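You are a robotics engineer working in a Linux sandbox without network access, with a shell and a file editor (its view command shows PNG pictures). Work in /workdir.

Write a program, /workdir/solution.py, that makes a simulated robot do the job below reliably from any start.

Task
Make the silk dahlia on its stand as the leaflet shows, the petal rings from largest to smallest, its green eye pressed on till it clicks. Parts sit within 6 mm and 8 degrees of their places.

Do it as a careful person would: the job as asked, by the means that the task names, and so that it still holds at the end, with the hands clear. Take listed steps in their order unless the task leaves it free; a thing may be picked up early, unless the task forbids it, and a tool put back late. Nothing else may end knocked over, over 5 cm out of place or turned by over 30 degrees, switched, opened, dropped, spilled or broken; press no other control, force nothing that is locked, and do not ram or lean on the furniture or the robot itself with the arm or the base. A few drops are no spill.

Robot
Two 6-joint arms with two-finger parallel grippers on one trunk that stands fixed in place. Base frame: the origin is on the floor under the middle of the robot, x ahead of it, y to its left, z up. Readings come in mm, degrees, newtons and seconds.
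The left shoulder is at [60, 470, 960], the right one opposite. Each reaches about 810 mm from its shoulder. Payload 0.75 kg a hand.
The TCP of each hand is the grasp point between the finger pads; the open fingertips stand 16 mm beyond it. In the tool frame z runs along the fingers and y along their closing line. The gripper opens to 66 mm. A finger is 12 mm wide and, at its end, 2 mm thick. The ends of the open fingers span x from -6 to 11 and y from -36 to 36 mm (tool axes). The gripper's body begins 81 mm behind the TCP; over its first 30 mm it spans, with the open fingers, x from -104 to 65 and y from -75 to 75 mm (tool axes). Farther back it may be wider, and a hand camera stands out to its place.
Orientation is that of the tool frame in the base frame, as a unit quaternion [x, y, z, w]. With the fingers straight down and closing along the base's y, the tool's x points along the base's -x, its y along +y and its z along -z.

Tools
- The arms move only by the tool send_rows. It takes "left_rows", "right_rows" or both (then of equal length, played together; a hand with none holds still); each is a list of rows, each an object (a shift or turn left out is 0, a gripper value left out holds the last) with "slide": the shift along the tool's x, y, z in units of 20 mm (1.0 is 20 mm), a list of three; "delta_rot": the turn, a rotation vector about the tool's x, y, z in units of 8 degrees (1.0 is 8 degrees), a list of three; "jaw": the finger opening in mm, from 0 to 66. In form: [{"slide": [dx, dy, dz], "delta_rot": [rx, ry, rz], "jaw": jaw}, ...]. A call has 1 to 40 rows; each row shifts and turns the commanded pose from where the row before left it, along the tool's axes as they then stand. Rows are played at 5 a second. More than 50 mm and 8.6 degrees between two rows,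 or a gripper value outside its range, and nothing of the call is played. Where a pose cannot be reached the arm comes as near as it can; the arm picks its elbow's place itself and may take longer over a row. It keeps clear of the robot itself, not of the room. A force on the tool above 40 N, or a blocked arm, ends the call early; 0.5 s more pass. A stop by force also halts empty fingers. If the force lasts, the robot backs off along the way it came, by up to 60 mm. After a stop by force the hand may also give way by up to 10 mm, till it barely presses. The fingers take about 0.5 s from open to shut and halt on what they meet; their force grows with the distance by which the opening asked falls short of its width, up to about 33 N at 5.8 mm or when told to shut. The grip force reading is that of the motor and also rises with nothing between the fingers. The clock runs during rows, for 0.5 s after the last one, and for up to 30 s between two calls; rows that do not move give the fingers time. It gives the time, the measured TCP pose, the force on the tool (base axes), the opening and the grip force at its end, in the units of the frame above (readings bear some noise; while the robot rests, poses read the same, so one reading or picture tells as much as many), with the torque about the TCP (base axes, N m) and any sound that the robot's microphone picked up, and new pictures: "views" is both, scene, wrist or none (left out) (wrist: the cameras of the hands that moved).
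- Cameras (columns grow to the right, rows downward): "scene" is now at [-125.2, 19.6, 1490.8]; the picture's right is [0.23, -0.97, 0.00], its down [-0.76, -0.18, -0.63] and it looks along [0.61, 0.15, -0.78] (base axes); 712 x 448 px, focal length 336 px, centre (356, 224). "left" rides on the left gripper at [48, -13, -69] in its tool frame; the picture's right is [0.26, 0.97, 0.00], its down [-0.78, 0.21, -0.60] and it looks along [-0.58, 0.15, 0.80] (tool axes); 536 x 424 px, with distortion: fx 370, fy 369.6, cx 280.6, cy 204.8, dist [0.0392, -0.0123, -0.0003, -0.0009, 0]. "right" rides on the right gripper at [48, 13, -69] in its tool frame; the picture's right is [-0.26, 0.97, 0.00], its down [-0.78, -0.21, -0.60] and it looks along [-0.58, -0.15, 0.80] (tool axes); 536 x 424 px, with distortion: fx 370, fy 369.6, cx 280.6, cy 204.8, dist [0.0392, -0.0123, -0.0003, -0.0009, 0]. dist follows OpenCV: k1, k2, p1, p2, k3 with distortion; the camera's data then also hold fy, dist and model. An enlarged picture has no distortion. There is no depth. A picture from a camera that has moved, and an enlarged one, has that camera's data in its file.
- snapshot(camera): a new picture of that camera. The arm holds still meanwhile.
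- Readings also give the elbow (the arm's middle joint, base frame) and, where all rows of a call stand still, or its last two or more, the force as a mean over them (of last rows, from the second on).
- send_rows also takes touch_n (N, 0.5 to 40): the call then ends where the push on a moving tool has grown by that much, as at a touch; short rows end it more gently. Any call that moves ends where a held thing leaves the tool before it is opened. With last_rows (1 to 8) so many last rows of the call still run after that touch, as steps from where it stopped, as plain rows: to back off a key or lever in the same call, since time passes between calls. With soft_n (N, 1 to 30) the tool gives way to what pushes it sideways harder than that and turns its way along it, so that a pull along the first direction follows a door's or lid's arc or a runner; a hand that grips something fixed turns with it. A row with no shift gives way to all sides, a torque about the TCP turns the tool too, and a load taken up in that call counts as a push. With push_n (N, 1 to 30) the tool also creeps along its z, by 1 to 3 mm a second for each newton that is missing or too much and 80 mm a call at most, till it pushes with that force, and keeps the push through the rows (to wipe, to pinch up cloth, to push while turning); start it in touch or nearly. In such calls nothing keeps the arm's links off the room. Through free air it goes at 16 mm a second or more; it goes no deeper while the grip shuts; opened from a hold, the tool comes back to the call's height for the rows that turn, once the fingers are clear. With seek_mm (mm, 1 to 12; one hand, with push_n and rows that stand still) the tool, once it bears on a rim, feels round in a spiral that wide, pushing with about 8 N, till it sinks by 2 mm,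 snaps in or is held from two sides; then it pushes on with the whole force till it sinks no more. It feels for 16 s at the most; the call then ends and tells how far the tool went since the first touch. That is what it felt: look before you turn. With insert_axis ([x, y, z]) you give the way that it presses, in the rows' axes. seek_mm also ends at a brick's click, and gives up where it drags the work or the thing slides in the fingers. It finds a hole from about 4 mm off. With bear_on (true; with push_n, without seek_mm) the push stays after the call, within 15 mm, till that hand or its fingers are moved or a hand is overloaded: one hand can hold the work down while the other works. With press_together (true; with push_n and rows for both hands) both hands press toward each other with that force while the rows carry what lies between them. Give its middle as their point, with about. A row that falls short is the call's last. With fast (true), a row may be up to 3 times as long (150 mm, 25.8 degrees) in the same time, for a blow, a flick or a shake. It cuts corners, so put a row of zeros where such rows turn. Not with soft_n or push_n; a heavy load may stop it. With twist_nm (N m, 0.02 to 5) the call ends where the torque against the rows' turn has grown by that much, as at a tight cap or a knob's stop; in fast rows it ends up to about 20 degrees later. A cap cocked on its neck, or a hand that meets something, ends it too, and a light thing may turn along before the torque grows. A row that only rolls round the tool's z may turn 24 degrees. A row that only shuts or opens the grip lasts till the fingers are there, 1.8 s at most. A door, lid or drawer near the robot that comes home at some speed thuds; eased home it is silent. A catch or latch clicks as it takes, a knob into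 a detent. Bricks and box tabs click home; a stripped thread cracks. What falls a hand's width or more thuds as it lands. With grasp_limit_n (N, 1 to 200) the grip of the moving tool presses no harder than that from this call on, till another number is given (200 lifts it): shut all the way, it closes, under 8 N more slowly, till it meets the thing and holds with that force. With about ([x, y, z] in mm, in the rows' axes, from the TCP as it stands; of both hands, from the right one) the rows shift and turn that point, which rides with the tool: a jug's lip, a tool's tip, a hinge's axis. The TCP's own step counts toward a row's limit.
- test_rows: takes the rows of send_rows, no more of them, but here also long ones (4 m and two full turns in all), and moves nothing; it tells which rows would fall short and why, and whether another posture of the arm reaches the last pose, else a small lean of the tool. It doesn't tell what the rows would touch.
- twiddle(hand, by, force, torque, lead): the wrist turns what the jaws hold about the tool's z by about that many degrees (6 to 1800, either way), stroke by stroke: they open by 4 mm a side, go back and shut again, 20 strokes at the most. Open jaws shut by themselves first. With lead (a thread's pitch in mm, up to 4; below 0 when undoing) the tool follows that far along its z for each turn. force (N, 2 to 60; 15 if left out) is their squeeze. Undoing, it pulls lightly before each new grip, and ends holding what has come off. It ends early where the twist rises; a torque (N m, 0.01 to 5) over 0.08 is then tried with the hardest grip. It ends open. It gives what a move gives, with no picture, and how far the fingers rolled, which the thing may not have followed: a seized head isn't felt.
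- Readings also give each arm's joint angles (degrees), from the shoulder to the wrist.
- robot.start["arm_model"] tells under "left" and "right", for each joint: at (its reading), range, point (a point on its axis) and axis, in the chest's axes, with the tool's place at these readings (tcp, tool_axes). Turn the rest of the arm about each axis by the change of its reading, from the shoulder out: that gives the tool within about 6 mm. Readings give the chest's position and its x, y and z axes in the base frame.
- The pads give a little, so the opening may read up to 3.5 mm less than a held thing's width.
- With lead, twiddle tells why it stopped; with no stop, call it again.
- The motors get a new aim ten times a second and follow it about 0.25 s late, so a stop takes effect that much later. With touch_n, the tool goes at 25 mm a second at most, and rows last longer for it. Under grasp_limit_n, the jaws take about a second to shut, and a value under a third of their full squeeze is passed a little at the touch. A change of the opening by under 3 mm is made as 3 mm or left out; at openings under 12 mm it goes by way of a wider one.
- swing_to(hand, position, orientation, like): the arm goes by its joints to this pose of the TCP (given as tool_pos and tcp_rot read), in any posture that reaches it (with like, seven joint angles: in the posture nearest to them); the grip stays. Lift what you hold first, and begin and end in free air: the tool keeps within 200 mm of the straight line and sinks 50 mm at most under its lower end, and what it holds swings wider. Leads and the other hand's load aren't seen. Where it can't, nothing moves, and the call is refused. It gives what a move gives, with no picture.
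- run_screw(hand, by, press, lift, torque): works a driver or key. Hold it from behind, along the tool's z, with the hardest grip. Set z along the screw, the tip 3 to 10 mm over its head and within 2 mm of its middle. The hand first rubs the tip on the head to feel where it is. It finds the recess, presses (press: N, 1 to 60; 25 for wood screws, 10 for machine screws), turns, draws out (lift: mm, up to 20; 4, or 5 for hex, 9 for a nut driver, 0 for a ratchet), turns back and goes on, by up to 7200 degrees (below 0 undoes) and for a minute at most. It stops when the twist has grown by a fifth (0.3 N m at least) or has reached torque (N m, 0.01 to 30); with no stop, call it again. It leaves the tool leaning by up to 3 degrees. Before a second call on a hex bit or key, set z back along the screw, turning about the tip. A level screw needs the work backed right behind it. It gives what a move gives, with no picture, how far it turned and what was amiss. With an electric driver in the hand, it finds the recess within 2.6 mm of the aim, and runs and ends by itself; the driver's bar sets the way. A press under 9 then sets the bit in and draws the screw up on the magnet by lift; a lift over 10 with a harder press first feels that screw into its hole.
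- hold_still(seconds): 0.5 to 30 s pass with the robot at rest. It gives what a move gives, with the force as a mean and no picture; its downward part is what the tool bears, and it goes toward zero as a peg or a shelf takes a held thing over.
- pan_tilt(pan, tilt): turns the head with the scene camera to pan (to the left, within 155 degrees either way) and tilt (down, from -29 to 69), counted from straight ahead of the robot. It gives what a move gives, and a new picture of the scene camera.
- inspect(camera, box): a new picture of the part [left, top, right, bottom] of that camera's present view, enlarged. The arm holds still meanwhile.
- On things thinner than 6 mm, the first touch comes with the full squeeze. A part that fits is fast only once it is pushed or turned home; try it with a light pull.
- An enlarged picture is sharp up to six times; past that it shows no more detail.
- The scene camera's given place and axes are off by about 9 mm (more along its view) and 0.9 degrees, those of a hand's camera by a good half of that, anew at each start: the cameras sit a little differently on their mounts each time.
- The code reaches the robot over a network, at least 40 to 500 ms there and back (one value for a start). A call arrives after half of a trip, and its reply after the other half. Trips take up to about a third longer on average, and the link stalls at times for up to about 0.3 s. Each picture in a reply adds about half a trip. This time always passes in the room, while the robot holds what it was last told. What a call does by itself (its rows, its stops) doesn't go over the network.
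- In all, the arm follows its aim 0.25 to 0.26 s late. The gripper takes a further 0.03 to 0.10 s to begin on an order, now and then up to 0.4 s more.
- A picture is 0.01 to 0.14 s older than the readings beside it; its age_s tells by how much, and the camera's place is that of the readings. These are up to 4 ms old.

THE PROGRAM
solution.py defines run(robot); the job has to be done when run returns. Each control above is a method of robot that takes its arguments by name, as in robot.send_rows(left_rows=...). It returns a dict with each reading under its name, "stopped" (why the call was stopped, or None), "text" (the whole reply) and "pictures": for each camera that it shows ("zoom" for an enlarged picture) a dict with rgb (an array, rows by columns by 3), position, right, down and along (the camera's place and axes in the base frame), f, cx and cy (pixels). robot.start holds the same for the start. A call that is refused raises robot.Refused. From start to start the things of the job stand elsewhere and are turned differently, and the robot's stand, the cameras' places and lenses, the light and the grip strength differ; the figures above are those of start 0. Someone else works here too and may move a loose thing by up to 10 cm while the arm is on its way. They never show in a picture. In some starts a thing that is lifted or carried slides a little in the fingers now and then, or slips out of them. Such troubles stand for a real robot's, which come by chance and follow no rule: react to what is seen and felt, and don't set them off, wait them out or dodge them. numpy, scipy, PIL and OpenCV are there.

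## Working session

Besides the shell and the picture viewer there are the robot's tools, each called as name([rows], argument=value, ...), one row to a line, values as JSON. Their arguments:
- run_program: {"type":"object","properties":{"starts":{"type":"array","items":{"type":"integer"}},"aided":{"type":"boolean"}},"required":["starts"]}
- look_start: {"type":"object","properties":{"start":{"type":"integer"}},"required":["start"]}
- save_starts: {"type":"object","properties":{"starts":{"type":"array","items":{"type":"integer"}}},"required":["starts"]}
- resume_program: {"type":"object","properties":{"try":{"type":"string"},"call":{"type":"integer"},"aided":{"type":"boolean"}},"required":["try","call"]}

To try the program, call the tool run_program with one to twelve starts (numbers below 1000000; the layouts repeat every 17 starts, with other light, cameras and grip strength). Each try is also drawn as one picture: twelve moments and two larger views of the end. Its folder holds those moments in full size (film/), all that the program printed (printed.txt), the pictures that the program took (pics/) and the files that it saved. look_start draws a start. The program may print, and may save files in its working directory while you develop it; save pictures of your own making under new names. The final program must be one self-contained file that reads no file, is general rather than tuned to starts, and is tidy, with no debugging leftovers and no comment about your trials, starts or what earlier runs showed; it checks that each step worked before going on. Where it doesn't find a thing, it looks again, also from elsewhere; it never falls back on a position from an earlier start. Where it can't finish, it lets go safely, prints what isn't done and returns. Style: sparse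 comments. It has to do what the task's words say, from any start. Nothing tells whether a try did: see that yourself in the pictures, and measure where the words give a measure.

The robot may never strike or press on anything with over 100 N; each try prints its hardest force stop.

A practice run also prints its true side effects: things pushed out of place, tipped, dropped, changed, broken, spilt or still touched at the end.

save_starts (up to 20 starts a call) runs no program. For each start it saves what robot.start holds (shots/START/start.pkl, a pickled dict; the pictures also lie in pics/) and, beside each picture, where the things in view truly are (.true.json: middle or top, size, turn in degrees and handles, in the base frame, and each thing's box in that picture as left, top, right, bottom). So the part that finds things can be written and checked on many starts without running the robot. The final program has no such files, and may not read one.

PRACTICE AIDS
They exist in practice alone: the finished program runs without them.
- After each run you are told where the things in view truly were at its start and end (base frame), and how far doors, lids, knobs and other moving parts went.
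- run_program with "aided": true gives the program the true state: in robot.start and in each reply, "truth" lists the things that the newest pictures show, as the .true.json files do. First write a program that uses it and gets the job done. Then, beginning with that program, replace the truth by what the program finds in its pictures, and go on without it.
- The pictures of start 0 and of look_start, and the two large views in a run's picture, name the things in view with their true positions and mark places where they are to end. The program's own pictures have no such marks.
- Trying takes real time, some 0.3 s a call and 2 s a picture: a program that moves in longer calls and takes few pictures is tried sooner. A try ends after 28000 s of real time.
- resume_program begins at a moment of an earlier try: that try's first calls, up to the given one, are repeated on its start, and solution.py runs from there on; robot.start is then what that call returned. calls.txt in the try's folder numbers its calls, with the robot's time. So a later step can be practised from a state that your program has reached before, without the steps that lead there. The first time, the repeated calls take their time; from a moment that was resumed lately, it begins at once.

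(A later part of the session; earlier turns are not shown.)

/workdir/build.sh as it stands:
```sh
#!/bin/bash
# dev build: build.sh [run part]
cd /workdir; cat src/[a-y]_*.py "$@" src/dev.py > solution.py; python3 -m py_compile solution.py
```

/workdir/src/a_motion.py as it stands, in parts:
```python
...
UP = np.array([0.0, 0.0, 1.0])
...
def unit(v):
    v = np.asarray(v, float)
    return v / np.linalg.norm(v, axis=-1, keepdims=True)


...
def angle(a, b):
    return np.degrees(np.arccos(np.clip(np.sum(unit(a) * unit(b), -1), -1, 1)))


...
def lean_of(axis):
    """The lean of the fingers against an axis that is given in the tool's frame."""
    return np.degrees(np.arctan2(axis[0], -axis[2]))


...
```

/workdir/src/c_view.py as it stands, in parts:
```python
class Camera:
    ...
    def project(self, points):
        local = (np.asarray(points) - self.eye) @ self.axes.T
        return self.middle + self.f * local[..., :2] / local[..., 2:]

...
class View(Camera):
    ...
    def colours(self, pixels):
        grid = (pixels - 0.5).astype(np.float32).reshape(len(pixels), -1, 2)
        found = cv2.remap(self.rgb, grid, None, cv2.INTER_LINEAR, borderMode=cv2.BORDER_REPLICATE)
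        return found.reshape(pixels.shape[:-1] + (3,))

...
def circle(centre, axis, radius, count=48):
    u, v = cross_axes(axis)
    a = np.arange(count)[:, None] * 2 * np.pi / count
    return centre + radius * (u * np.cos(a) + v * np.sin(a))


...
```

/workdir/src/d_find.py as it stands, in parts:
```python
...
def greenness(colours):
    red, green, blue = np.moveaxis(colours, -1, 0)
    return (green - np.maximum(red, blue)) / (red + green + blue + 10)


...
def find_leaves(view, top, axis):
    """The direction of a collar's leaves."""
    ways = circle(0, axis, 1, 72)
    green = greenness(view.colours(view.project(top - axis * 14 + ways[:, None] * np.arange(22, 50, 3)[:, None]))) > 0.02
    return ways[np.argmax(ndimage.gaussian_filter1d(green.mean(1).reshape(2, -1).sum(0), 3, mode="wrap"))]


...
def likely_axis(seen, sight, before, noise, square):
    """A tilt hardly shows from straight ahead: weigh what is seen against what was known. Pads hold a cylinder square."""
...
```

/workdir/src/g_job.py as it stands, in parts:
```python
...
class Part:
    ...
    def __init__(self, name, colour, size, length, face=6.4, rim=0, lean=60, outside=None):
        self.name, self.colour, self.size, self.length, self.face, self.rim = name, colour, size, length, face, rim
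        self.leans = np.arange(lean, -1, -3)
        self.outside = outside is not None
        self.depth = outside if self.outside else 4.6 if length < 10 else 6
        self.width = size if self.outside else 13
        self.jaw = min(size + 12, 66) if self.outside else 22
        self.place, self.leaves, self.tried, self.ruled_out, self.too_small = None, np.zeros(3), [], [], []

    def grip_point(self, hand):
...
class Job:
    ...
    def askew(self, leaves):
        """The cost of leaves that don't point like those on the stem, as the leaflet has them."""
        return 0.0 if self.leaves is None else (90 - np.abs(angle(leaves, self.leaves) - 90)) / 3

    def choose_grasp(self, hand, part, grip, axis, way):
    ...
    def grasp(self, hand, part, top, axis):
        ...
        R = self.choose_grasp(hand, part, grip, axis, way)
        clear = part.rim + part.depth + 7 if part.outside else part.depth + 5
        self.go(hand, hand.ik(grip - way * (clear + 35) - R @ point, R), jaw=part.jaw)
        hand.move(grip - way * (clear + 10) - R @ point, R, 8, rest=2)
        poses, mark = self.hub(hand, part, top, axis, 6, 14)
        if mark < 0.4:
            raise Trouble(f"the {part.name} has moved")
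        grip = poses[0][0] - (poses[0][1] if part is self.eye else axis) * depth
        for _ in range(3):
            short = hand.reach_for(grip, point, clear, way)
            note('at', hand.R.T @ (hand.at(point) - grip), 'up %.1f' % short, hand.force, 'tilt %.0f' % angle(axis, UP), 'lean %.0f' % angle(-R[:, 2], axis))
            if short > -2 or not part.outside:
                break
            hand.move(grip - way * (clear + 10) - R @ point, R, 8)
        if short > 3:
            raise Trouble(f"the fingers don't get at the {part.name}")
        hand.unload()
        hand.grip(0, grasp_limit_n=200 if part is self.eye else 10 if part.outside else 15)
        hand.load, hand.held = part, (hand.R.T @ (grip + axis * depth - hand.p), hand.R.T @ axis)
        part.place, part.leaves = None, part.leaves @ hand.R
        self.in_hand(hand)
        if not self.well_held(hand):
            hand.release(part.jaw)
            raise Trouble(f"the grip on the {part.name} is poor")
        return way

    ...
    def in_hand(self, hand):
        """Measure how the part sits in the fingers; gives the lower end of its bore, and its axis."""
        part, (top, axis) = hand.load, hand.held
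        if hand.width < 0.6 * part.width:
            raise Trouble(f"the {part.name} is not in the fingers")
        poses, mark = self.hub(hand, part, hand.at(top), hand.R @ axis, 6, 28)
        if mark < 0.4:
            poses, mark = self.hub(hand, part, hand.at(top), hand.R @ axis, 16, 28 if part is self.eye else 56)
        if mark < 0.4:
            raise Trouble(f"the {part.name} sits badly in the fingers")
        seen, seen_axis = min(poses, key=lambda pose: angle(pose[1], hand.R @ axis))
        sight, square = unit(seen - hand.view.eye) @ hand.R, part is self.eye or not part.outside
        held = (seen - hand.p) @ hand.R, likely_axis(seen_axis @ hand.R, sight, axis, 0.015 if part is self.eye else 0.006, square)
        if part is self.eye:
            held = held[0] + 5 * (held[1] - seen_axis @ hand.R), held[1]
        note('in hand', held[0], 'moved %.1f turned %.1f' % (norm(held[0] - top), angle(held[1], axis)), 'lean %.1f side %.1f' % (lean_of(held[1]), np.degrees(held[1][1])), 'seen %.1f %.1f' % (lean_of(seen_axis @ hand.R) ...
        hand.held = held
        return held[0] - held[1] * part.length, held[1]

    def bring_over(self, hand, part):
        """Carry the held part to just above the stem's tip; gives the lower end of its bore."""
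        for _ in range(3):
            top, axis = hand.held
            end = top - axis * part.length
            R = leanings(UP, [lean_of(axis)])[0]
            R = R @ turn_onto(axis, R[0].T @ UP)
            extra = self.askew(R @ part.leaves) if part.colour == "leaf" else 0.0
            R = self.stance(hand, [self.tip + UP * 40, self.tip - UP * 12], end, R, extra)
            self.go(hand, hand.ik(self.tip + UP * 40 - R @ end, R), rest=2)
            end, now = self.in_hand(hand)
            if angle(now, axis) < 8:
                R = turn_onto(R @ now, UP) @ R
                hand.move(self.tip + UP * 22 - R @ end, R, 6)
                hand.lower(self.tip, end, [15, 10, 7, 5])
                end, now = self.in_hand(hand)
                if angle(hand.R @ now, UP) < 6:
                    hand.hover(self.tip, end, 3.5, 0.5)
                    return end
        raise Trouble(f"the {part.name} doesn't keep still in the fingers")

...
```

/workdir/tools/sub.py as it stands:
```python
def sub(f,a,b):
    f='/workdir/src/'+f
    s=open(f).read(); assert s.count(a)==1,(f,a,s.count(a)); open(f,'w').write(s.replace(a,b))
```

```bash
cd /workdir; cat src/e_hand.py src/f_table.py src/dev.py
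```

```text
def finger_corners(width, side):
    """One finger, from the middle of the fingertips: its end, and a section 18 mm farther back."""
    y = width / 2 + 0.05
    corners = [(5, y, 0), (-5, y, 0), (-5, y + 1.6, 0), (5, y + 1.6, 0),
               (7.9, y + 2.05, -18), (-11.9, y + 2.05, -18), (-11.9, y + 10.85, -18), (7.9, y + 10.85, -18)]
    return np.array(corners) * [1, side, 1]


class Hand(Arm):
    """An arm with its camera."""

    def __init__(self, robot, hand):
        super().__init__(robot, hand)
        first = View(robot.start["pictures"][hand])
        self.lens = first.f, first.middle, first.size
        self.mount = np.array([47.8, -12.64 * self.side, -69.45]), Rotation.from_matrix(first.axes @ self.R).as_matrix()
        self.bias = first.eye - self.p - self.R @ self.mount[0]
        self.tip = np.array([3.3, 0.0, 17.5])
        self.load = self.held = self.view = None
        self.forget()

    def forget(self):
        self.seat, self.sightings = self.mount, []
        self.correct(np.zeros(6))

    def release(self, jaw):
        self.unload()
        self.load = None
        self.grip(jaw)

    def parking(self):
        """Out of the way; with a load farther from the shoulder."""
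        return PARK + [0, 25, -25, 0, 0, 0] if self.load else PARK

    def before_camera(self, distance):
        """A point that the camera sees just above the fingertips."""
        return self.seat[0] + unit(self.tip - self.seat[0] + [8, 0, 0]) * distance

    def load_balls(self):
        if self.load is None:
            return OPEN_FINGERS
        top, axis = self.held
        if self.load.name == "stem":
            return np.array([[*(top - axis * depth), 7] for depth in range(0, 179, 22)])
        end = top - axis * self.load.length
        return np.c_[np.vstack([circle(end, axis, self.load.size / 2 * k, 12) for k in (0.05, 0.5, 1)]), np.full(36, 3)]

    def camera(self):
        return Camera(self.p + self.R @ self.seat[0], self.seat[1] @ self.R.T, *self.lens)

    def look(self, points, border=0.0):
        box = self.camera().box(points, border)
        view = View(self.robot.inspect(camera=self.hand, box=box)["pictures"]["zoom"])
        R = Rotation.from_matrix(view.axes.T @ self.mount[1]).as_matrix()
        view.bias = view.eye - R @ self.mount[0] - self.told[0]
        self.locate(view.eye - R @ self.mount[0], R)
        camera = self.camera()
        view.eye, view.axes, self.view = camera.eye, camera.axes, view
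        return view

    def fit_errors(self, seen):
        """Add a sighting of a resting point and fit the joints' offsets and the camera's seat; gives its place and scatter."""
        self.sightings.append((self.motors, self.view.axes @ (seen - self.view.eye)))
        motors, point = (np.array(column) for column in zip(*self.sightings))
        spread = np.array([0.01, 0.5, 0.5, 3, 2, 3, 4, 4, 5, 0.6, 0.6, 0.6, 1])
        ray, far = unit(point), norm(point) / 150

        def places(x):
            p, R = self.fk(motors + x[:6])
            axes = R @ (self.mount[1] @ turn(x[9:12])).T
            seen = p + R @ (self.mount[0] + x[6:9]) + np.einsum("nij,nj->ni", axes, point * (1 + x[12] / 100 * far[:, None]))
            return seen, axes

        def errors(x):
            seen, axes = places(x)
            miss = np.einsum("nji,nj->ni", axes, seen - x[13:])
            return np.r_[across(miss, ray).ravel() / 0.2, np.sum(miss * ray, 1) / (0.5 * far ** 2), x[:13] / spread]

        x = np.r_[np.zeros(13), places(np.zeros(13))[0][0]]
        x = least_squares(errors, least_squares(errors, x).x, loss="soft_l1").x
        self.seat = self.mount[0] + x[6:9], self.mount[1] @ turn(x[9:12])
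        self.correct(x[:6])
        return x[13:], 0.2 * np.sort(norm(errors(x)[:3 * len(point)].reshape(-1, 3)))[-2:][0]

    def find_fingertips(self):
        def finger_lines(view, tip, axis):
            return np.vstack([hull_lines(view, finger_corners(view.jaw, side) + tip, 4, 0.7) for side in (-1, 1)])

        views = []
        for jaw in (60, 16):
            self.send([], jaw, rest=4)
            ends = np.vstack([finger_corners(jaw, side)[:4] for side in (-1, 1)]) + self.tip
            view = self.look(self.p + ends @ self.R.T, 10)
            view.eye, view.axes, view.jaw = self.seat[0], self.seat[1], self.width
            views.append(view)
        self.grip(60)
        tip, _, share = fit_shape(views, finger_lines, self.tip, UP, (20, 12, 6, 3, 2), (3, 0.01))
        print('tip', self.hand, tip, share)
        if share > 0.4 and norm(tip - self.tip) < 5:
            self.tip = tip


def viewing_poses(hand, target, posts, count):
    """Unlike postures from which the hand's camera sees the target."""
    rng = np.random.default_rng(0)
    R = np.array([leaning(UP, heading(rng.uniform(0, 360)), rng.uniform(0, 50)) for _ in range(1500)])
    R = turn(rng.normal(0, 6, (len(R), 3))) @ R
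    ray = unit(unit(hand.tip - hand.seat[0]) + rng.uniform(-0.1, 0.1, (len(R), 3)) + [0.12, 0, 0.08])
    p = target - np.einsum("nij,nj->ni", R, hand.seat[0] + ray * rng.uniform(135, 210, (len(R), 1)))
    q, cost = rate_poses(hand, p, R, posts, OPEN_FINGERS)
    q = q[(cost < 2.5) & (np.einsum("nj,nj->n", R[:, 2], ray) < -0.78)]
    weighted = q * [3, 2, 1.5, 1.5, 1.5, 0.5]
    chosen = [np.argmin(norm(weighted - np.median(weighted, 0)))]
    while len(chosen) < count:
        chosen.append(np.argmax(norm(weighted[:, None] - weighted[chosen]).min(1)))
    order = [chosen.pop(0)]
    while chosen:
        order.append(chosen.pop(np.argmin(norm(q[chosen] - q[order[-1]]))))
    return q[order]


def finger_cloud(width):
    """Points along both fingers, from the middle of the fingertips."""
    corners = np.array([finger_corners(width, side) for side in (-1, 1)])
    return np.linspace(corners[:, :4], corners[:, :4] + 2.5 * (corners[:, 4:] - corners[:, :4]), 7).reshape(-1, 3)


class Head:
    """The scene camera."""

    def __init__(self, robot):
        self.robot = robot
        self.whole = View(robot.pan_tilt(pan=0, tilt=50)["pictures"]["scene"])
        self.fix = np.eye(3)

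    def camera(self):
        return Camera(self.whole.eye, self.whole.axes @ self.fix.T, self.whole.f, self.whole.middle, self.whole.size)

    def zoom(self, box):
        view = View(self.robot.inspect(camera="scene", box=[float(edge) for edge in box])["pictures"]["zoom"])
        view.axes = view.axes @ self.fix.T
        return view

    def tiles(self):
        """Enlarged pictures that cover the table."""
        pixels = self.camera().project(np.array([(x, y, TABLE) for x in AREA[0] for y in AREA[1]]))
        low, high = np.maximum(pixels.min(0), 0), np.minimum(pixels.max(0), self.whole.size)
        half = self.whole.size / 8
        spots = [np.linspace(a + h, b - h, int(np.ceil((b - a) / (1.95 * h)))) for a, b, h in zip(low, high, half)]
        return [self.zoom([x - half[0], y - half[1], x + half[0], y + half[1]]) for x in spots[0] for y in spots[1]]

    def correct(self, seen, true):
        self.fix = turn_onto(seen - self.whole.eye, true - self.whole.eye) @ self.fix


PINE = np.array([170, 142, 106])
LEAFLET = ((-205, 0), (205, 0)), ((-200, 95), (200, 95)), ((-210, 0), (-210, 130)), ((210, 0), (210, 130))


def blurred(image, width):
    return cv2.GaussianBlur(image.astype(np.float32), (0, 0), width, borderType=cv2.BORDER_REPLICATE)


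def room(mask):
    """The distance from each pixel to the nearest one outside the mask."""
    return cv2.distanceTransform(mask.astype(np.uint8), cv2.DIST_L2, 5)


def peaks(score, least, apart):
    """Pixels of the score's peaks, the highest first."""
    rows, columns = np.nonzero((score > least) & (score == ndimage.maximum_filter(score, apart)))
    found = []
    for k in np.argsort(-score[rows, columns])[:200]:
        if all(norm(pixel - [columns[k], rows[k]]) > apart / 2 for pixel in found):
            found.append(np.array([columns[k], rows[k]], float))
    return found


def match(image, shape, reach, turns, step=2):
    """How much more of the image lies inside shape(u, v) than round it, and at which turn most so."""
    small = cv2.resize(image.astype(np.float32), None, fx=1 / step, fy=1 / step, interpolation=cv2.INTER_AREA)
    y, x = np.mgrid[-reach // step:reach // step + 1, -reach // step:reach // step + 1] * step
    scores = []
    for c, s, _ in heading(turns):
        inside, outside = shape(x * c + y * s, y * c - x * s)
        scores.append(cv2.filter2D(small, -1, np.float32(inside / inside.sum() - outside / outside.sum())))
    size = image.shape[::-1]
    return cv2.resize(np.max(scores, 0), size), cv2.resize(np.float32(turns)[np.argmax(scores, 0)], size, interpolation=cv2.INTER_NEAREST)


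def collar_shape(u, v):
    leaves = np.hypot((np.abs(u) - 34) / 27, v / 15)
    return (leaves < 0.9) | (np.hypot(u, v) < 6), (leaves > 1.2) & (leaves < 1.5) & (np.abs(u) > 10)


def rod_shape(u, v):
    return (np.abs(u) < 88) & (np.abs(v) < 2.5), (np.abs(u) < 88) & (np.abs(np.abs(v) - 11) < 3)


class Table(View):
    """Pictures from one place, joined to a view straight down with a pixel to the millimetre of the table."""

    def __init__(self, views):
        eye, corner = views[0].eye, np.array(AREA)[::-1, 0]
        Camera.__init__(self, eye, [[0, 1, 0], [1, 0, 0], -UP], eye[2] - TABLE, eye[1::-1] - corner, np.ptp(AREA, 1)[::-1])
        self.pixels = np.dstack(np.indices(self.size[::-1])[::-1]) + 0.5
        self.points = self.place(self.pixels, TABLE)
        total, weights = 0.0, 1e-6
        for view in views:
            pixels = view.project(self.points)
            weight = np.clip(np.minimum(pixels, view.size - pixels).min(-1), 0, 20) * (view.depth(self.points) > 0)
            total, weights = total + view.colours(pixels) * weight[..., None], weights + weight
        self.open = weights > 2
        rgb = total / weights[..., None]
        self.rgb = blurred(rgb * PINE / np.median(rgb[self.open], 0), 0.7)
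        hue, self.saturation, self.value = cv2.split(cv2.cvtColor(self.rgb / 255, cv2.COLOR_RGB2HSV))
        self.hue = (hue + 90) % 360 - 90

    def place(self, pixels, z):
        return self.on_plane(pixels, UP * z)

    def coloured(self, low, high, saturation):
        return self.open & (self.hue > low) & (self.hue < high) & (self.saturation > saturation)

    def outline(self, points):
        mask = np.zeros(self.open.shape, np.uint8)
        return cv2.fillConvexPoly(mask, cv2.convexHull(self.project(points).astype(np.int32)), 1) > 0

    def covered(self, posts):
        """What lies in or behind these posts."""
        mask = np.zeros(self.open.shape, bool)
        for x, y, radius, top in posts:
            mask |= self.outline(np.vstack([circle([x, y, z], UP, radius) for z in (TABLE, min(top, self.eye[2] - 60))]))
        return mask

    def top(self):
        """What lies behind the table's front edge."""
        wood = blurred(self.coloured(20, 55, 0.2) & (self.value > 0.36), 4) > 0.8
        right, left = np.median(wood.argmax(0).reshape(2, -1), 1)
        return self.pixels[..., 1] > right + (left - right) * (2 * self.pixels[..., 0] / self.size[0] - 0.5) + 12

    def leaflet(self):
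        """Posts along the leaflet, which leans back by 30 degrees; found by its outline and the line over its last pictures."""
        field, best = edge_field(self, 0.25), (0.1, [])
        feet = np.stack(np.meshgrid(np.arange(590, 850, 4), np.arange(-240, 241, 4), TABLE), -1).reshape(-1, 1, 3)
        for back, size in itertools.product(heading(np.arange(-18, 19, 2)), (0.97, 1, 1.03)):
            sheet, scores = np.array([np.cross(UP, back), back / 2 + UP * 0.866]) * size, []
            for line in LEAFLET:
                pixels = self.project(feet + np.linspace(*line, 24) @ sheet)
                dx, dy = unit(pixels[:, -1] - pixels[:, 0]).T
                found = cv2.remap(field, np.float32(pixels / 4 - 0.5), None, cv2.INTER_LINEAR).mean(1)
                scores.append(np.maximum(found[:, 0] * (dy * dy - dx * dx) - found[:, 1] * 2 * dx * dy, 0.03))
            score = np.exp(np.log(scores).mean(0))
            if score.max() > best[0]:
                best = score.max(), feet[np.argmax(score)] + back * 58 + sheet[0] * np.arange(-180, 181, 20)[:, None]
        return [(x, y, 66, 1005) for x, y, _ in best[1]]

    def stand(self, guess, spread):
        """The middle of the stand's top."""
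        def is_grey(view, top, axis):
            columns, rows = np.clip(view.project(circle(top, axis, 42)), 0, view.size - 1).astype(int).T
            return np.percentile(self.saturation[rows, columns], 20) < 0.2

        top, _, share = find_shape(self, guess, [UP], rim_lines, 2, spread, is_grey, 0.1, 20)
        return self.place(self.project(top), STAND_TOP) if share > 0.3 else None

    def rods(self):
        """What is green, and what of that is thin."""
        green = self.coloured(52, 150, 0.25)
        return green, green & (room(room(green) < 5) > 7)

    def standing_stem(self):
        """The stem's tip."""
        green, thin = self.rods()
        heights = np.arange(-KNOB - 10, 11, 2)
        tips = self.place(self.pixels[thin][::2], BOARD + STEM_LENGTH)
        pixels = np.moveaxis(self.project(tips[:, None] + UP * heights[:, None]) - 0.5, -1, 0)[::-1]
        green, thin = (ndimage.map_coordinates(np.float32(room(~mask) < 3), pixels, order=0) for mask in (green, thin))
        score = (green @ (heights < 0) + thin @ np.where((heights > -KNOB) & (heights < 0), 1, -2)) / len(heights) / 2
        return tips[np.argmax(score)] if score.max(initial=0) > 0.5 else None

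    def lying_stem(self):
        """The stem's middle."""
        found = peaks(match(self.rods()[1], rod_shape, 90, np.arange(0, 180, 2.0))[0], 0.35, 100)
        return self.place(found[0], BOARD) if found else None

    def greens(self, collars, posts):
        """Pixels that may be leaf collars, and those that may be the calyx."""
        green, found = self.coloured(76, 150, 0.25) & ~self.covered(posts), []
        green = room(room(green) < 4) <= 4
        for _ in range(collars):
            score, turns = match(green, collar_shape, 80, np.arange(0, 180, 10.0))
            for pixel in peaks(score, 0.55, 60)[:1]:
                c, s, _ = heading(turns[int(pixel[1]), int(pixel[0])])
                offsets = self.pixels - pixel
                green &= np.hypot((offsets @ [c, s] / 68) ** 2, (offsets @ [-s, c] / 25) ** 2) > 1
                found.append(pixel)
        rest = peaks(blurred(green, 12), 0.07, 45)
        return found + rest[::-1], rest

    def pinks(self):
        """The middle and width of each pink patch; patches that touch are parted at their neck."""
        pink = ndimage.binary_fill_holes(self.coloured(-60, 10, 0.2))
        depth, labels = blurred(room(pink), 4), ndimage.label(pink)[0]
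        seeds = np.array(peaks(depth, 7, 51)).reshape(-1, 2)
        cells = tuple(seeds.astype(int).T[::-1])
        found = []
        for k, label in enumerate(labels[cells]):
            pixels = self.pixels[labels == label]
            pixels = pixels[np.argmin(norm(pixels[:, None] - seeds) - depth[cells] + 1e4 * (labels[cells] != label), 1) == k]
            if len(pixels) > 300:
                points = self.place(cv2.convexHull(np.float32(pixels))[:, 0], BOARD + 18)
                points = across(points, unit(points.mean(0) - self.eye))
                found.append((pixels.mean(0), norm(points[:, None] - points).max()))
        return found

    def creams(self, posts):
        """The cream ring hardly differs from the table but by the edges of its petals."""
        plain = self.open & (self.hue > 12) & (self.hue < 55) & (self.saturation < 0.62) & ~self.covered(posts)
        light = np.log(self.value + 0.05)
        gy, gx = np.gradient(light - blurred(light, 2.5))
        strength = np.hypot(gx, gy) + 1e-6
        weight = np.clip(strength / 0.012 - 0.6, 0, 1) * (room(plain) > 7) * (self.value > 0.9 * blurred(self.value, 14))
        xx, xy, yy = (blurred(weight * a * b / strength ** 2, 11) for a, b in ((gx, gx), (gx, gy), (gy, gy)))
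        score = xx + yy - np.hypot(xx - yy, 2 * xy)
        return peaks(score, 0.14, 50)[:3]

    def find(self, parts, posts):
        """Places at which each part may lie, the likeliest first; the posts are things that could pass for one."""
        collars, calyxes = self.greens(sum(part.colour == "leaf" for part in parts), posts)
        pixels = {"leaf": collars, "green": calyxes, "cream": self.creams(posts),
                  "yellow": peaks(blurred(self.coloured(30, 52, 0.68), 8), 0.15, 40),
                  "lime": peaks(blurred(room(self.coloured(52, 78, 0.5)) > 2.5, 5), 0.15, 30)}
        found = {part: pixels.get(part.colour, []) for part in parts}
        rings, pinks = [part for part in parts if part.colour == "pink"], self.pinks()
        misfit = np.array([[width - 0.965 * ring.size for _, width in pinks] for ring in rings]).reshape(len(rings), len(pinks))
        refused = [[sum(norm(self.project(place) - pixel) < 25 for place in ring.too_small) for pixel, _ in pinks] for ring in rings]
        cost = np.minimum(misfit ** 2, 200 + np.abs(misfit)) + 500 * np.reshape(refused, misfit.shape)
        for ring, pink in zip(*linear_sum_assignment(cost)):
            if -30 < misfit[ring, pink] < 10:
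                found[rings[ring]] = [pinks[pink][0]]
        return {part: [np.r_[self.place(pixel, BOARD + (part.length + part.rim) * 0.6)[:2], BOARD + part.length] for pixel in found[part]]
                for part in parts}

    def free_spots(self, hands, radius, posts):
        """Bare places on the table, first those well within these hands' reach and with room to work."""
        bare = self.coloured(30, 45, 0.1) & (np.abs(self.value - blurred(self.value, 5)) < 0.15 * self.value)
        gap = room(np.pad(blurred(bare, 1.5) > 0.5, 1))[1:-1, 1:-1] - radius
        reach = np.max([np.abs(norm(self.points[..., :2] - hand.shoulder[:2]) - 470) for hand in hands], 0)
        cost = np.maximum(35 - gap, 0) * 10 + reach
        room_round = np.minimum(gap_to(self.points, posts), self.points[..., 1] - AREA[1][0] - 20)
        cost += 200 * (self.points[..., 0] < 340) + np.maximum(140 - room_round, 0)
        return self.points[::25, ::25].reshape(-1, 3)[np.argsort(cost[::25, ::25].ravel())[:150]]


import pickle as _pickle, traceback as _tb, time as _time
class Spy:
    def __init__(s, robot):
        s._r = robot; s.start = robot.start; s.Refused = robot.Refused; s.log = []; s.tag = None; s.n = 0; s.truth = {}
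        s.t = 0
    def __getattr__(s, name):
        f = getattr(s._r, name)
        def call(**k):
            s.n += 1
            r = f(**k)
            e = {a: b for a, b in r.items() if a not in ('pictures', 'arm_model')}
            e['pictures'] = {c: {**{a: b for a, b in p.items() if a != 'rgb'}, 'png': cv2.imencode('.jpg', p['rgb'][..., ::-1], [cv2.IMWRITE_JPEG_QUALITY, 96, cv2.IMWRITE_JPEG_SAMPLING_FACTOR, cv2.IMWRITE_JPEG_SAMPLING_FACTOR_444])[1]} for c, p in (r.get('pictures') or {}).items()}
            s.t = r.get('t', s.t)
            if r.get('heard'): print('  [%d] HEARD' % s.n, r['heard'])
            if r.get('stopped'): print('  [%d] STOP' % s.n, r['stopped'])
            s.log.append(dict(n=s.n, call=name, args=k, tag=s.tag, r=e))
            return r
        return call
    def save(s):
        _pickle.dump(dict(start=s.start, log=s.log), open('log.pkl', 'wb'))
np.set_printoptions(precision=2, suppress=True, linewidth=200)
_F = open('notes.txt', 'w')
_print = print
def print(*a):
    _print(*a, file=_F, flush=True)
    if str(a[0]).startswith(('Stopped', 'The ')): _print(*a)
def note(*a): print('  [%d]' % SPY.n, *a)
_run = run
def run(robot):
    global SPY
    SPY = Spy(robot)
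    try:
        _run(SPY)
    except Exception:
        print(_tb.format_exc()); _print(_tb.format_exc()[-300:])
    SPY.save()
    print('END calls', SPY.n, 'cpu', round(_time.process_time()))
_fs = find_shape
def find_shape(view, guess, axes, shape, *a, **k):
    out = _fs(view, guess, axes, shape, *a, **k)
    if 'SPY' in globals() and shape.__name__ != 'eye_lines':
        SPY.log[-1].setdefault('shape', []).append((shape.__name__, view.eye, view.axes, guess, axes, [x for x in a if not callable(x)], out))
    return out
_fb = find_bore
def find_bore(view, *a):
    out = _fb(view, *a)
    if 'SPY' in globals(): SPY.log[-1].setdefault('bore', []).append((view.eye, view.axes, a, out))
    return out
_run2 = run
def run(robot):
    import resource
    _run2(robot)
    print('rss', resource.getrusage(resource.RUSAGE_SELF).ru_maxrss // 1024)
```

```bash
cd /workdir; sed -n 262,286p src/g_job.py; cat tools/sub.py; cat tools/t.sh; cat tools/ends.py; ls runs | tail -12; df -h /workdir | tail -1
```

```text
        self.stand, self.aligned = hole, True
        self.survey()

    def take_stem(self, hand):
        tip = self.stem.place
        self.face(hand, tip, 150, (50, 35, 62)[self.tries % 3])
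        tip = self.sight_level(hand, "stem's tip", tip, 30 + 5 * self.tries)
        self.block, self.stem.place = tip - UP * 146, None
        point = hand.tip - [0, 0, 3]
        R = self.stance(hand, [tip - UP * 22, tip + UP * 40], point, leanings(UP, [44])[0])
        self.stem.place = tip
        self.go(hand, hand.ik(tip + UP * 23 - R @ point, R), jaw=60, rest=2)
        tip = self.sight_level(hand, "stem's tip", tip, 16)
        grip = tip - UP * 22
        hand.move(grip + UP * 16 - R @ point, R, 10, jaw=24)
        hand.lower(grip, point, [10, 6, 3, 1, 0, 0])
        note('stem', hand.at(point) - grip)
        self.lift_stem(hand, tip, UP)

    def take_lying_stem(self, hand):
        tip, axis = self.outline(hand, self.stem)
        tip[2] = max(tip[2], TABLE + 2.5)
        grip, point = tip - axis * 24, hand.tip - [0, 0, 1]
        R, leans = leanings(axis, range(52, 69, 4))
        R = self.stance(hand, [grip, grip + UP * 40], point, R, 60 * np.abs(R[:, 2, 1]) + np.abs(leans - 60) / 2)
def sub(f,a,b):
    f='/workdir/src/'+f
    s=open(f).read(); assert s.count(a)==1,(f,a,s.count(a)); open(f,'w').write(s.replace(a,b))
#!/bin/bash
# t.sh RUNPREFIX: only the unusual lines
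for d in /workdir/runs/$1*; do echo "#### $d"; grep -E "^==|TROUBLE|MISS|STOP|HEARD|SURVEY (ste.* None|[^s].*)$|sight.*share 0.[0-5]|set down|pressed|END|in hand.*(moved ([4-9]|[1-9][0-9])|turned ([6-9]|[1-9][0-9])|mark 0\.[0-3])|NOTE" $d/notes.txt | grep -v -E "SURVEY .*\] \[|SURVEY stem None None|HEARD snap" | awk '/^==/{h=$0;next}{if(h){print h;h=""};print}' | cut -c1-${2:-130}; done
# ends.py PREFIX...: end state from the logged truth
import sys; sys.path.insert(0,'/workdir/tools')
from logs import *
for d in sorted(sum([glob.glob('runs/'+a+'*') for a in sys.argv[1:]],[])):
    try: s,L=load(d)
    except Exception: continue
    col={}; rest={}
    for e in L:
        for t in e['r'].get('truth',[]):
            if 'collar' in t['name']:
                if 805<t['centre'][2]<835: col[t['centre'][2]>820]=t
            else: rest[t['name'],t['size'][0] if 'ring' in t['name'] else 0]=t
    if len(col)<2: continue
    k=[k for k in col[True] if 'yaw' in k or 'turn' in k][0]
    st=np.array(rest['flower stand',0]['centre']); eye=np.array(rest['flower eye',0]['centre'])
    print(d[5:],'yaw %d'%((col[True][k]-col[False][k]+90)%180-90),'eye %.1f'%np.linalg.norm((eye-st)[:2]),'tilt',max(t.get('tilt',0) for t in [*col.values(),*rest.values()] if t['centre'][2]>800 and 'leaflet' not in t['name']),end=' | ')
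048_start89
048_start92
048_start95
048_start96
049_start102
049_start103
049_start104
049_start105
049_start106
049_start107
049_start109
049_start112
/dev/vda        252G   11G   71G  13% /
```

```bash
cd /workdir; cat > /tmp/e1.py <<'EOF'
import sys; sys.path.insert(0,'/workdir/tools')
from sub import sub
sub('d_find.py','''    ways = circle(0, axis, 1, 72)
    green = greenness(view.colours(view.project(top - axis * 14 + ways[:, None] * np.arange(22, 50, 3)[:, None]))) > 0.02
    return ways[np.argmax(ndimage.gaussian_filter1d(green.mean(1).reshape(2, -1).sum(0), 3, mode="wrap"))]''',
'''    ways = circle(0, axis, 1, 360)
    green = greenness(view.colours(view.project(top - axis * 14 + ways[:, None] * np.arange(22, 50, 2)[:, None]))) > 0.02
    return ways[np.argmax(ndimage.gaussian_filter1d(green.mean(1).reshape(2, -1).sum(0), 15, mode="wrap"))]''')
sub('g_job.py','''        return 0.0 if self.leaves is None else (90 - np.abs(angle(leaves, self.leaves) - 90)) / 3
''','''        off = 0.0 if self.leaves is None else 90 - np.abs(angle(leaves, self.leaves) - 90)
        return np.where(off > 7, np.inf if self.tries < 3 else off, off ** 2 / 12)
''')
sub('g_job.py','''        held = (seen - hand.p) @ hand.R, likely_axis(seen_axis @ hand.R, sight, axis, 0.015 if part is self.eye else 0.006, square)
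        if part is self.eye:
            held = held[0] + 5 * (held[1] - seen_axis @ hand.R), held[1]
''','''        seen_axis, earlier = seen_axis @ hand.R, part.seen_axis
        held = (seen - hand.p) @ hand.R, likely_axis(seen_axis, sight, axis, 0.015 if part is self.eye else 0.006, square)
        if part is self.eye:
            likely = unit(seen_axis + earlier) if earlier is not None and angle(seen_axis, earlier) < 3 else held[1]
            held, part.seen_axis = (held[0] + 5 * (likely - seen_axis), likely), seen_axis
''')
sub('g_job.py',"'seen %.1f %.1f' % (lean_of(seen_axis @ hand.R), np.degrees((seen_axis @ hand.R)[1]))","'seen %.1f %.1f' % (lean_of(seen_axis), np.degrees(seen_axis[1]))")
sub('g_job.py','''        self.place, self.leaves, self.tried, self.ruled_out, self.too_small = None, np.zeros(3), [], [], []
''','''        self.place, self.seen_axis, self.leaves = None, None, np.zeros(3)
        self.tried, self.ruled_out, self.too_small = [], [], []
''')
sub('g_job.py','''        part.place, part.leaves = None, part.leaves @ hand.R
''','''        part.place, part.seen_axis, part.leaves = None, None, part.leaves @ hand.R
''')
sub('g_job.py','''        for _ in range(3):
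            top, axis = hand.held
            end = top - axis * part.length
''','''        for tilt in (3.5, 4, 5, 6) if part is self.eye else (6, 6, 6):
            top, axis = hand.held
            end = top - axis * part.length
''')
sub('g_job.py','''                if angle(hand.R @ now, UP) < 6:
''','''                if angle(hand.R @ now, UP) < tilt:
''')
EOF
python3 /tmp/e1.py; ./build.sh; grep -A14 "put_on \['eye" runs/049_start10[2-5]/notes.txt | grep -E "in hand|pressed" | cut -c1-190; python3 tools/ends.py 049 048
```

```text
runs/049_start102/notes.txt-  [797] in hand [ 4.71  0.03 11.93] moved 0.5 turned 0.6 lean 39.4 side 0.0 seen 38.6 0.6 mark 0.78 15.0
runs/049_start102/notes.txt-  [799] in hand [ 4.65  0.02 12.04] moved 0.1 turned 0.0 lean 39.4 side 0.0 seen 38.8 0.7 mark 0.75 15.0
runs/049_start102/notes.txt-  [801] in hand [ 4.32  0.   12.5 ] moved 0.6 turned 0.0 lean 39.4 side 0.0 seen 39.2 0.4 mark 0.79 15.0
runs/049_start102/notes.txt-  [807] in hand [ 4.26 -0.1  12.72] moved 0.2 turned 0.0 lean 39.4 side 0.0 seen 39.6 -0.5 mark 0.81 15.0
runs/049_start102/notes.txt-  [822] pressed [  1.09   0.11 -10.99] [ 3.   1.9 13.3]
runs/049_start103/notes.txt-  [758] in hand [-4.47  0.1  22.17] moved 0.7 turned 0.6 lean -137.9 side 0.0 seen -138.6 1.2 mark 0.55 14.1
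runs/049_start103/notes.txt-  [760] in hand [-4.2  -0.03 21.9 ] moved 0.4 turned 0.0 lean -137.9 side 0.0 seen -139.8 0.1 mark 0.63 14.1
runs/049_start103/notes.txt-  [808] in hand [ 4.33 -0.3  12.44] moved 1.0 turned 1.3 lean 59.6 side -0.5 seen 58.0 -2.0 mark 0.68 14.8
runs/049_start103/notes.txt-  [810] in hand [ 4.4  -0.14 13.03] moved 0.6 turned 1.1 lean 60.6 side 0.0 seen 62.1 -1.0 mark 0.73 14.8
runs/049_start104/notes.txt-  [711] in hand [ 4.56 -0.43 11.95] moved 0.8 turned 0.1 lean 40.3 side 0.0 seen 39.6 -1.0 mark 0.67 14.7
runs/049_start104/notes.txt-  [713] in hand [ 4.43 -0.57 12.27] moved 0.4 turned 0.0 lean 40.3 side 0.0 seen 39.8 -1.7 mark 0.65 14.7
runs/049_start104/notes.txt-  [715] in hand [ 4.53 -0.48 12.09] moved 0.2 turned 0.0 lean 40.3 side 0.0 seen 39.5 -1.0 mark 0.59 14.7
runs/049_start104/notes.txt-  [721] in hand [ 4.62 -0.52 12.08] moved 0.1 turned 0.0 lean 40.3 side 0.0 seen 39.9 -1.3 mark 0.64 14.7
runs/049_start104/notes.txt-  [741] pressed [  0.22   1.02 -11.55] [-0.2 -0.5 14.2]
runs/049_start105/notes.txt-  [776] in hand [ 3.83 -0.16 12.13] moved 0.7 turned 0.0 lean 39.0 side 0.0 seen 39.6 -0.2 mark 0.71 14.9
runs/049_start105/notes.txt-  [778] in hand [ 3.8  -0.15 12.19] moved 0.1 turned 0.0 lean 39.0 side 0.0 seen 39.6 0.2 mark 0.79 14.9
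runs/049_start105/notes.txt-  [781] in hand [ 3.61 -0.17 12.5 ] moved 0.4 turned 0.0 lean 39.0 side 0.0 seen 39.3 -0.0 mark 0.81 14.9
runs/049_start105/notes.txt-  [787] in hand [ 3.65 -0.22 12.54] moved 0.1 turned 0.0 lean 39.0 side 0.0 seen 39.8 -0.0 mark 0.79 14.9
runs/049_start105/notes.txt-  [799] pressed [ -0.12  -0.24 -11.26] [ 0.9  1.2 11.5]
049_start102 yaw -3 eye 3.6 tilt 2 | 049_start103 yaw 3 eye 2.8 tilt 4 | 049_start104 yaw 0 eye 3.2 tilt 2 | 049_start105 yaw 0 eye 3.6 tilt 1 | 049_start106 yaw 3 eye 4.5 tilt 1 | 049_start107 yaw 9 eye 4.2 tilt 2 | 049_start109 yaw -3 eye 3.2 tilt 1 | 049_start112 yaw 2 eye 3.6 tilt 4 | 
```

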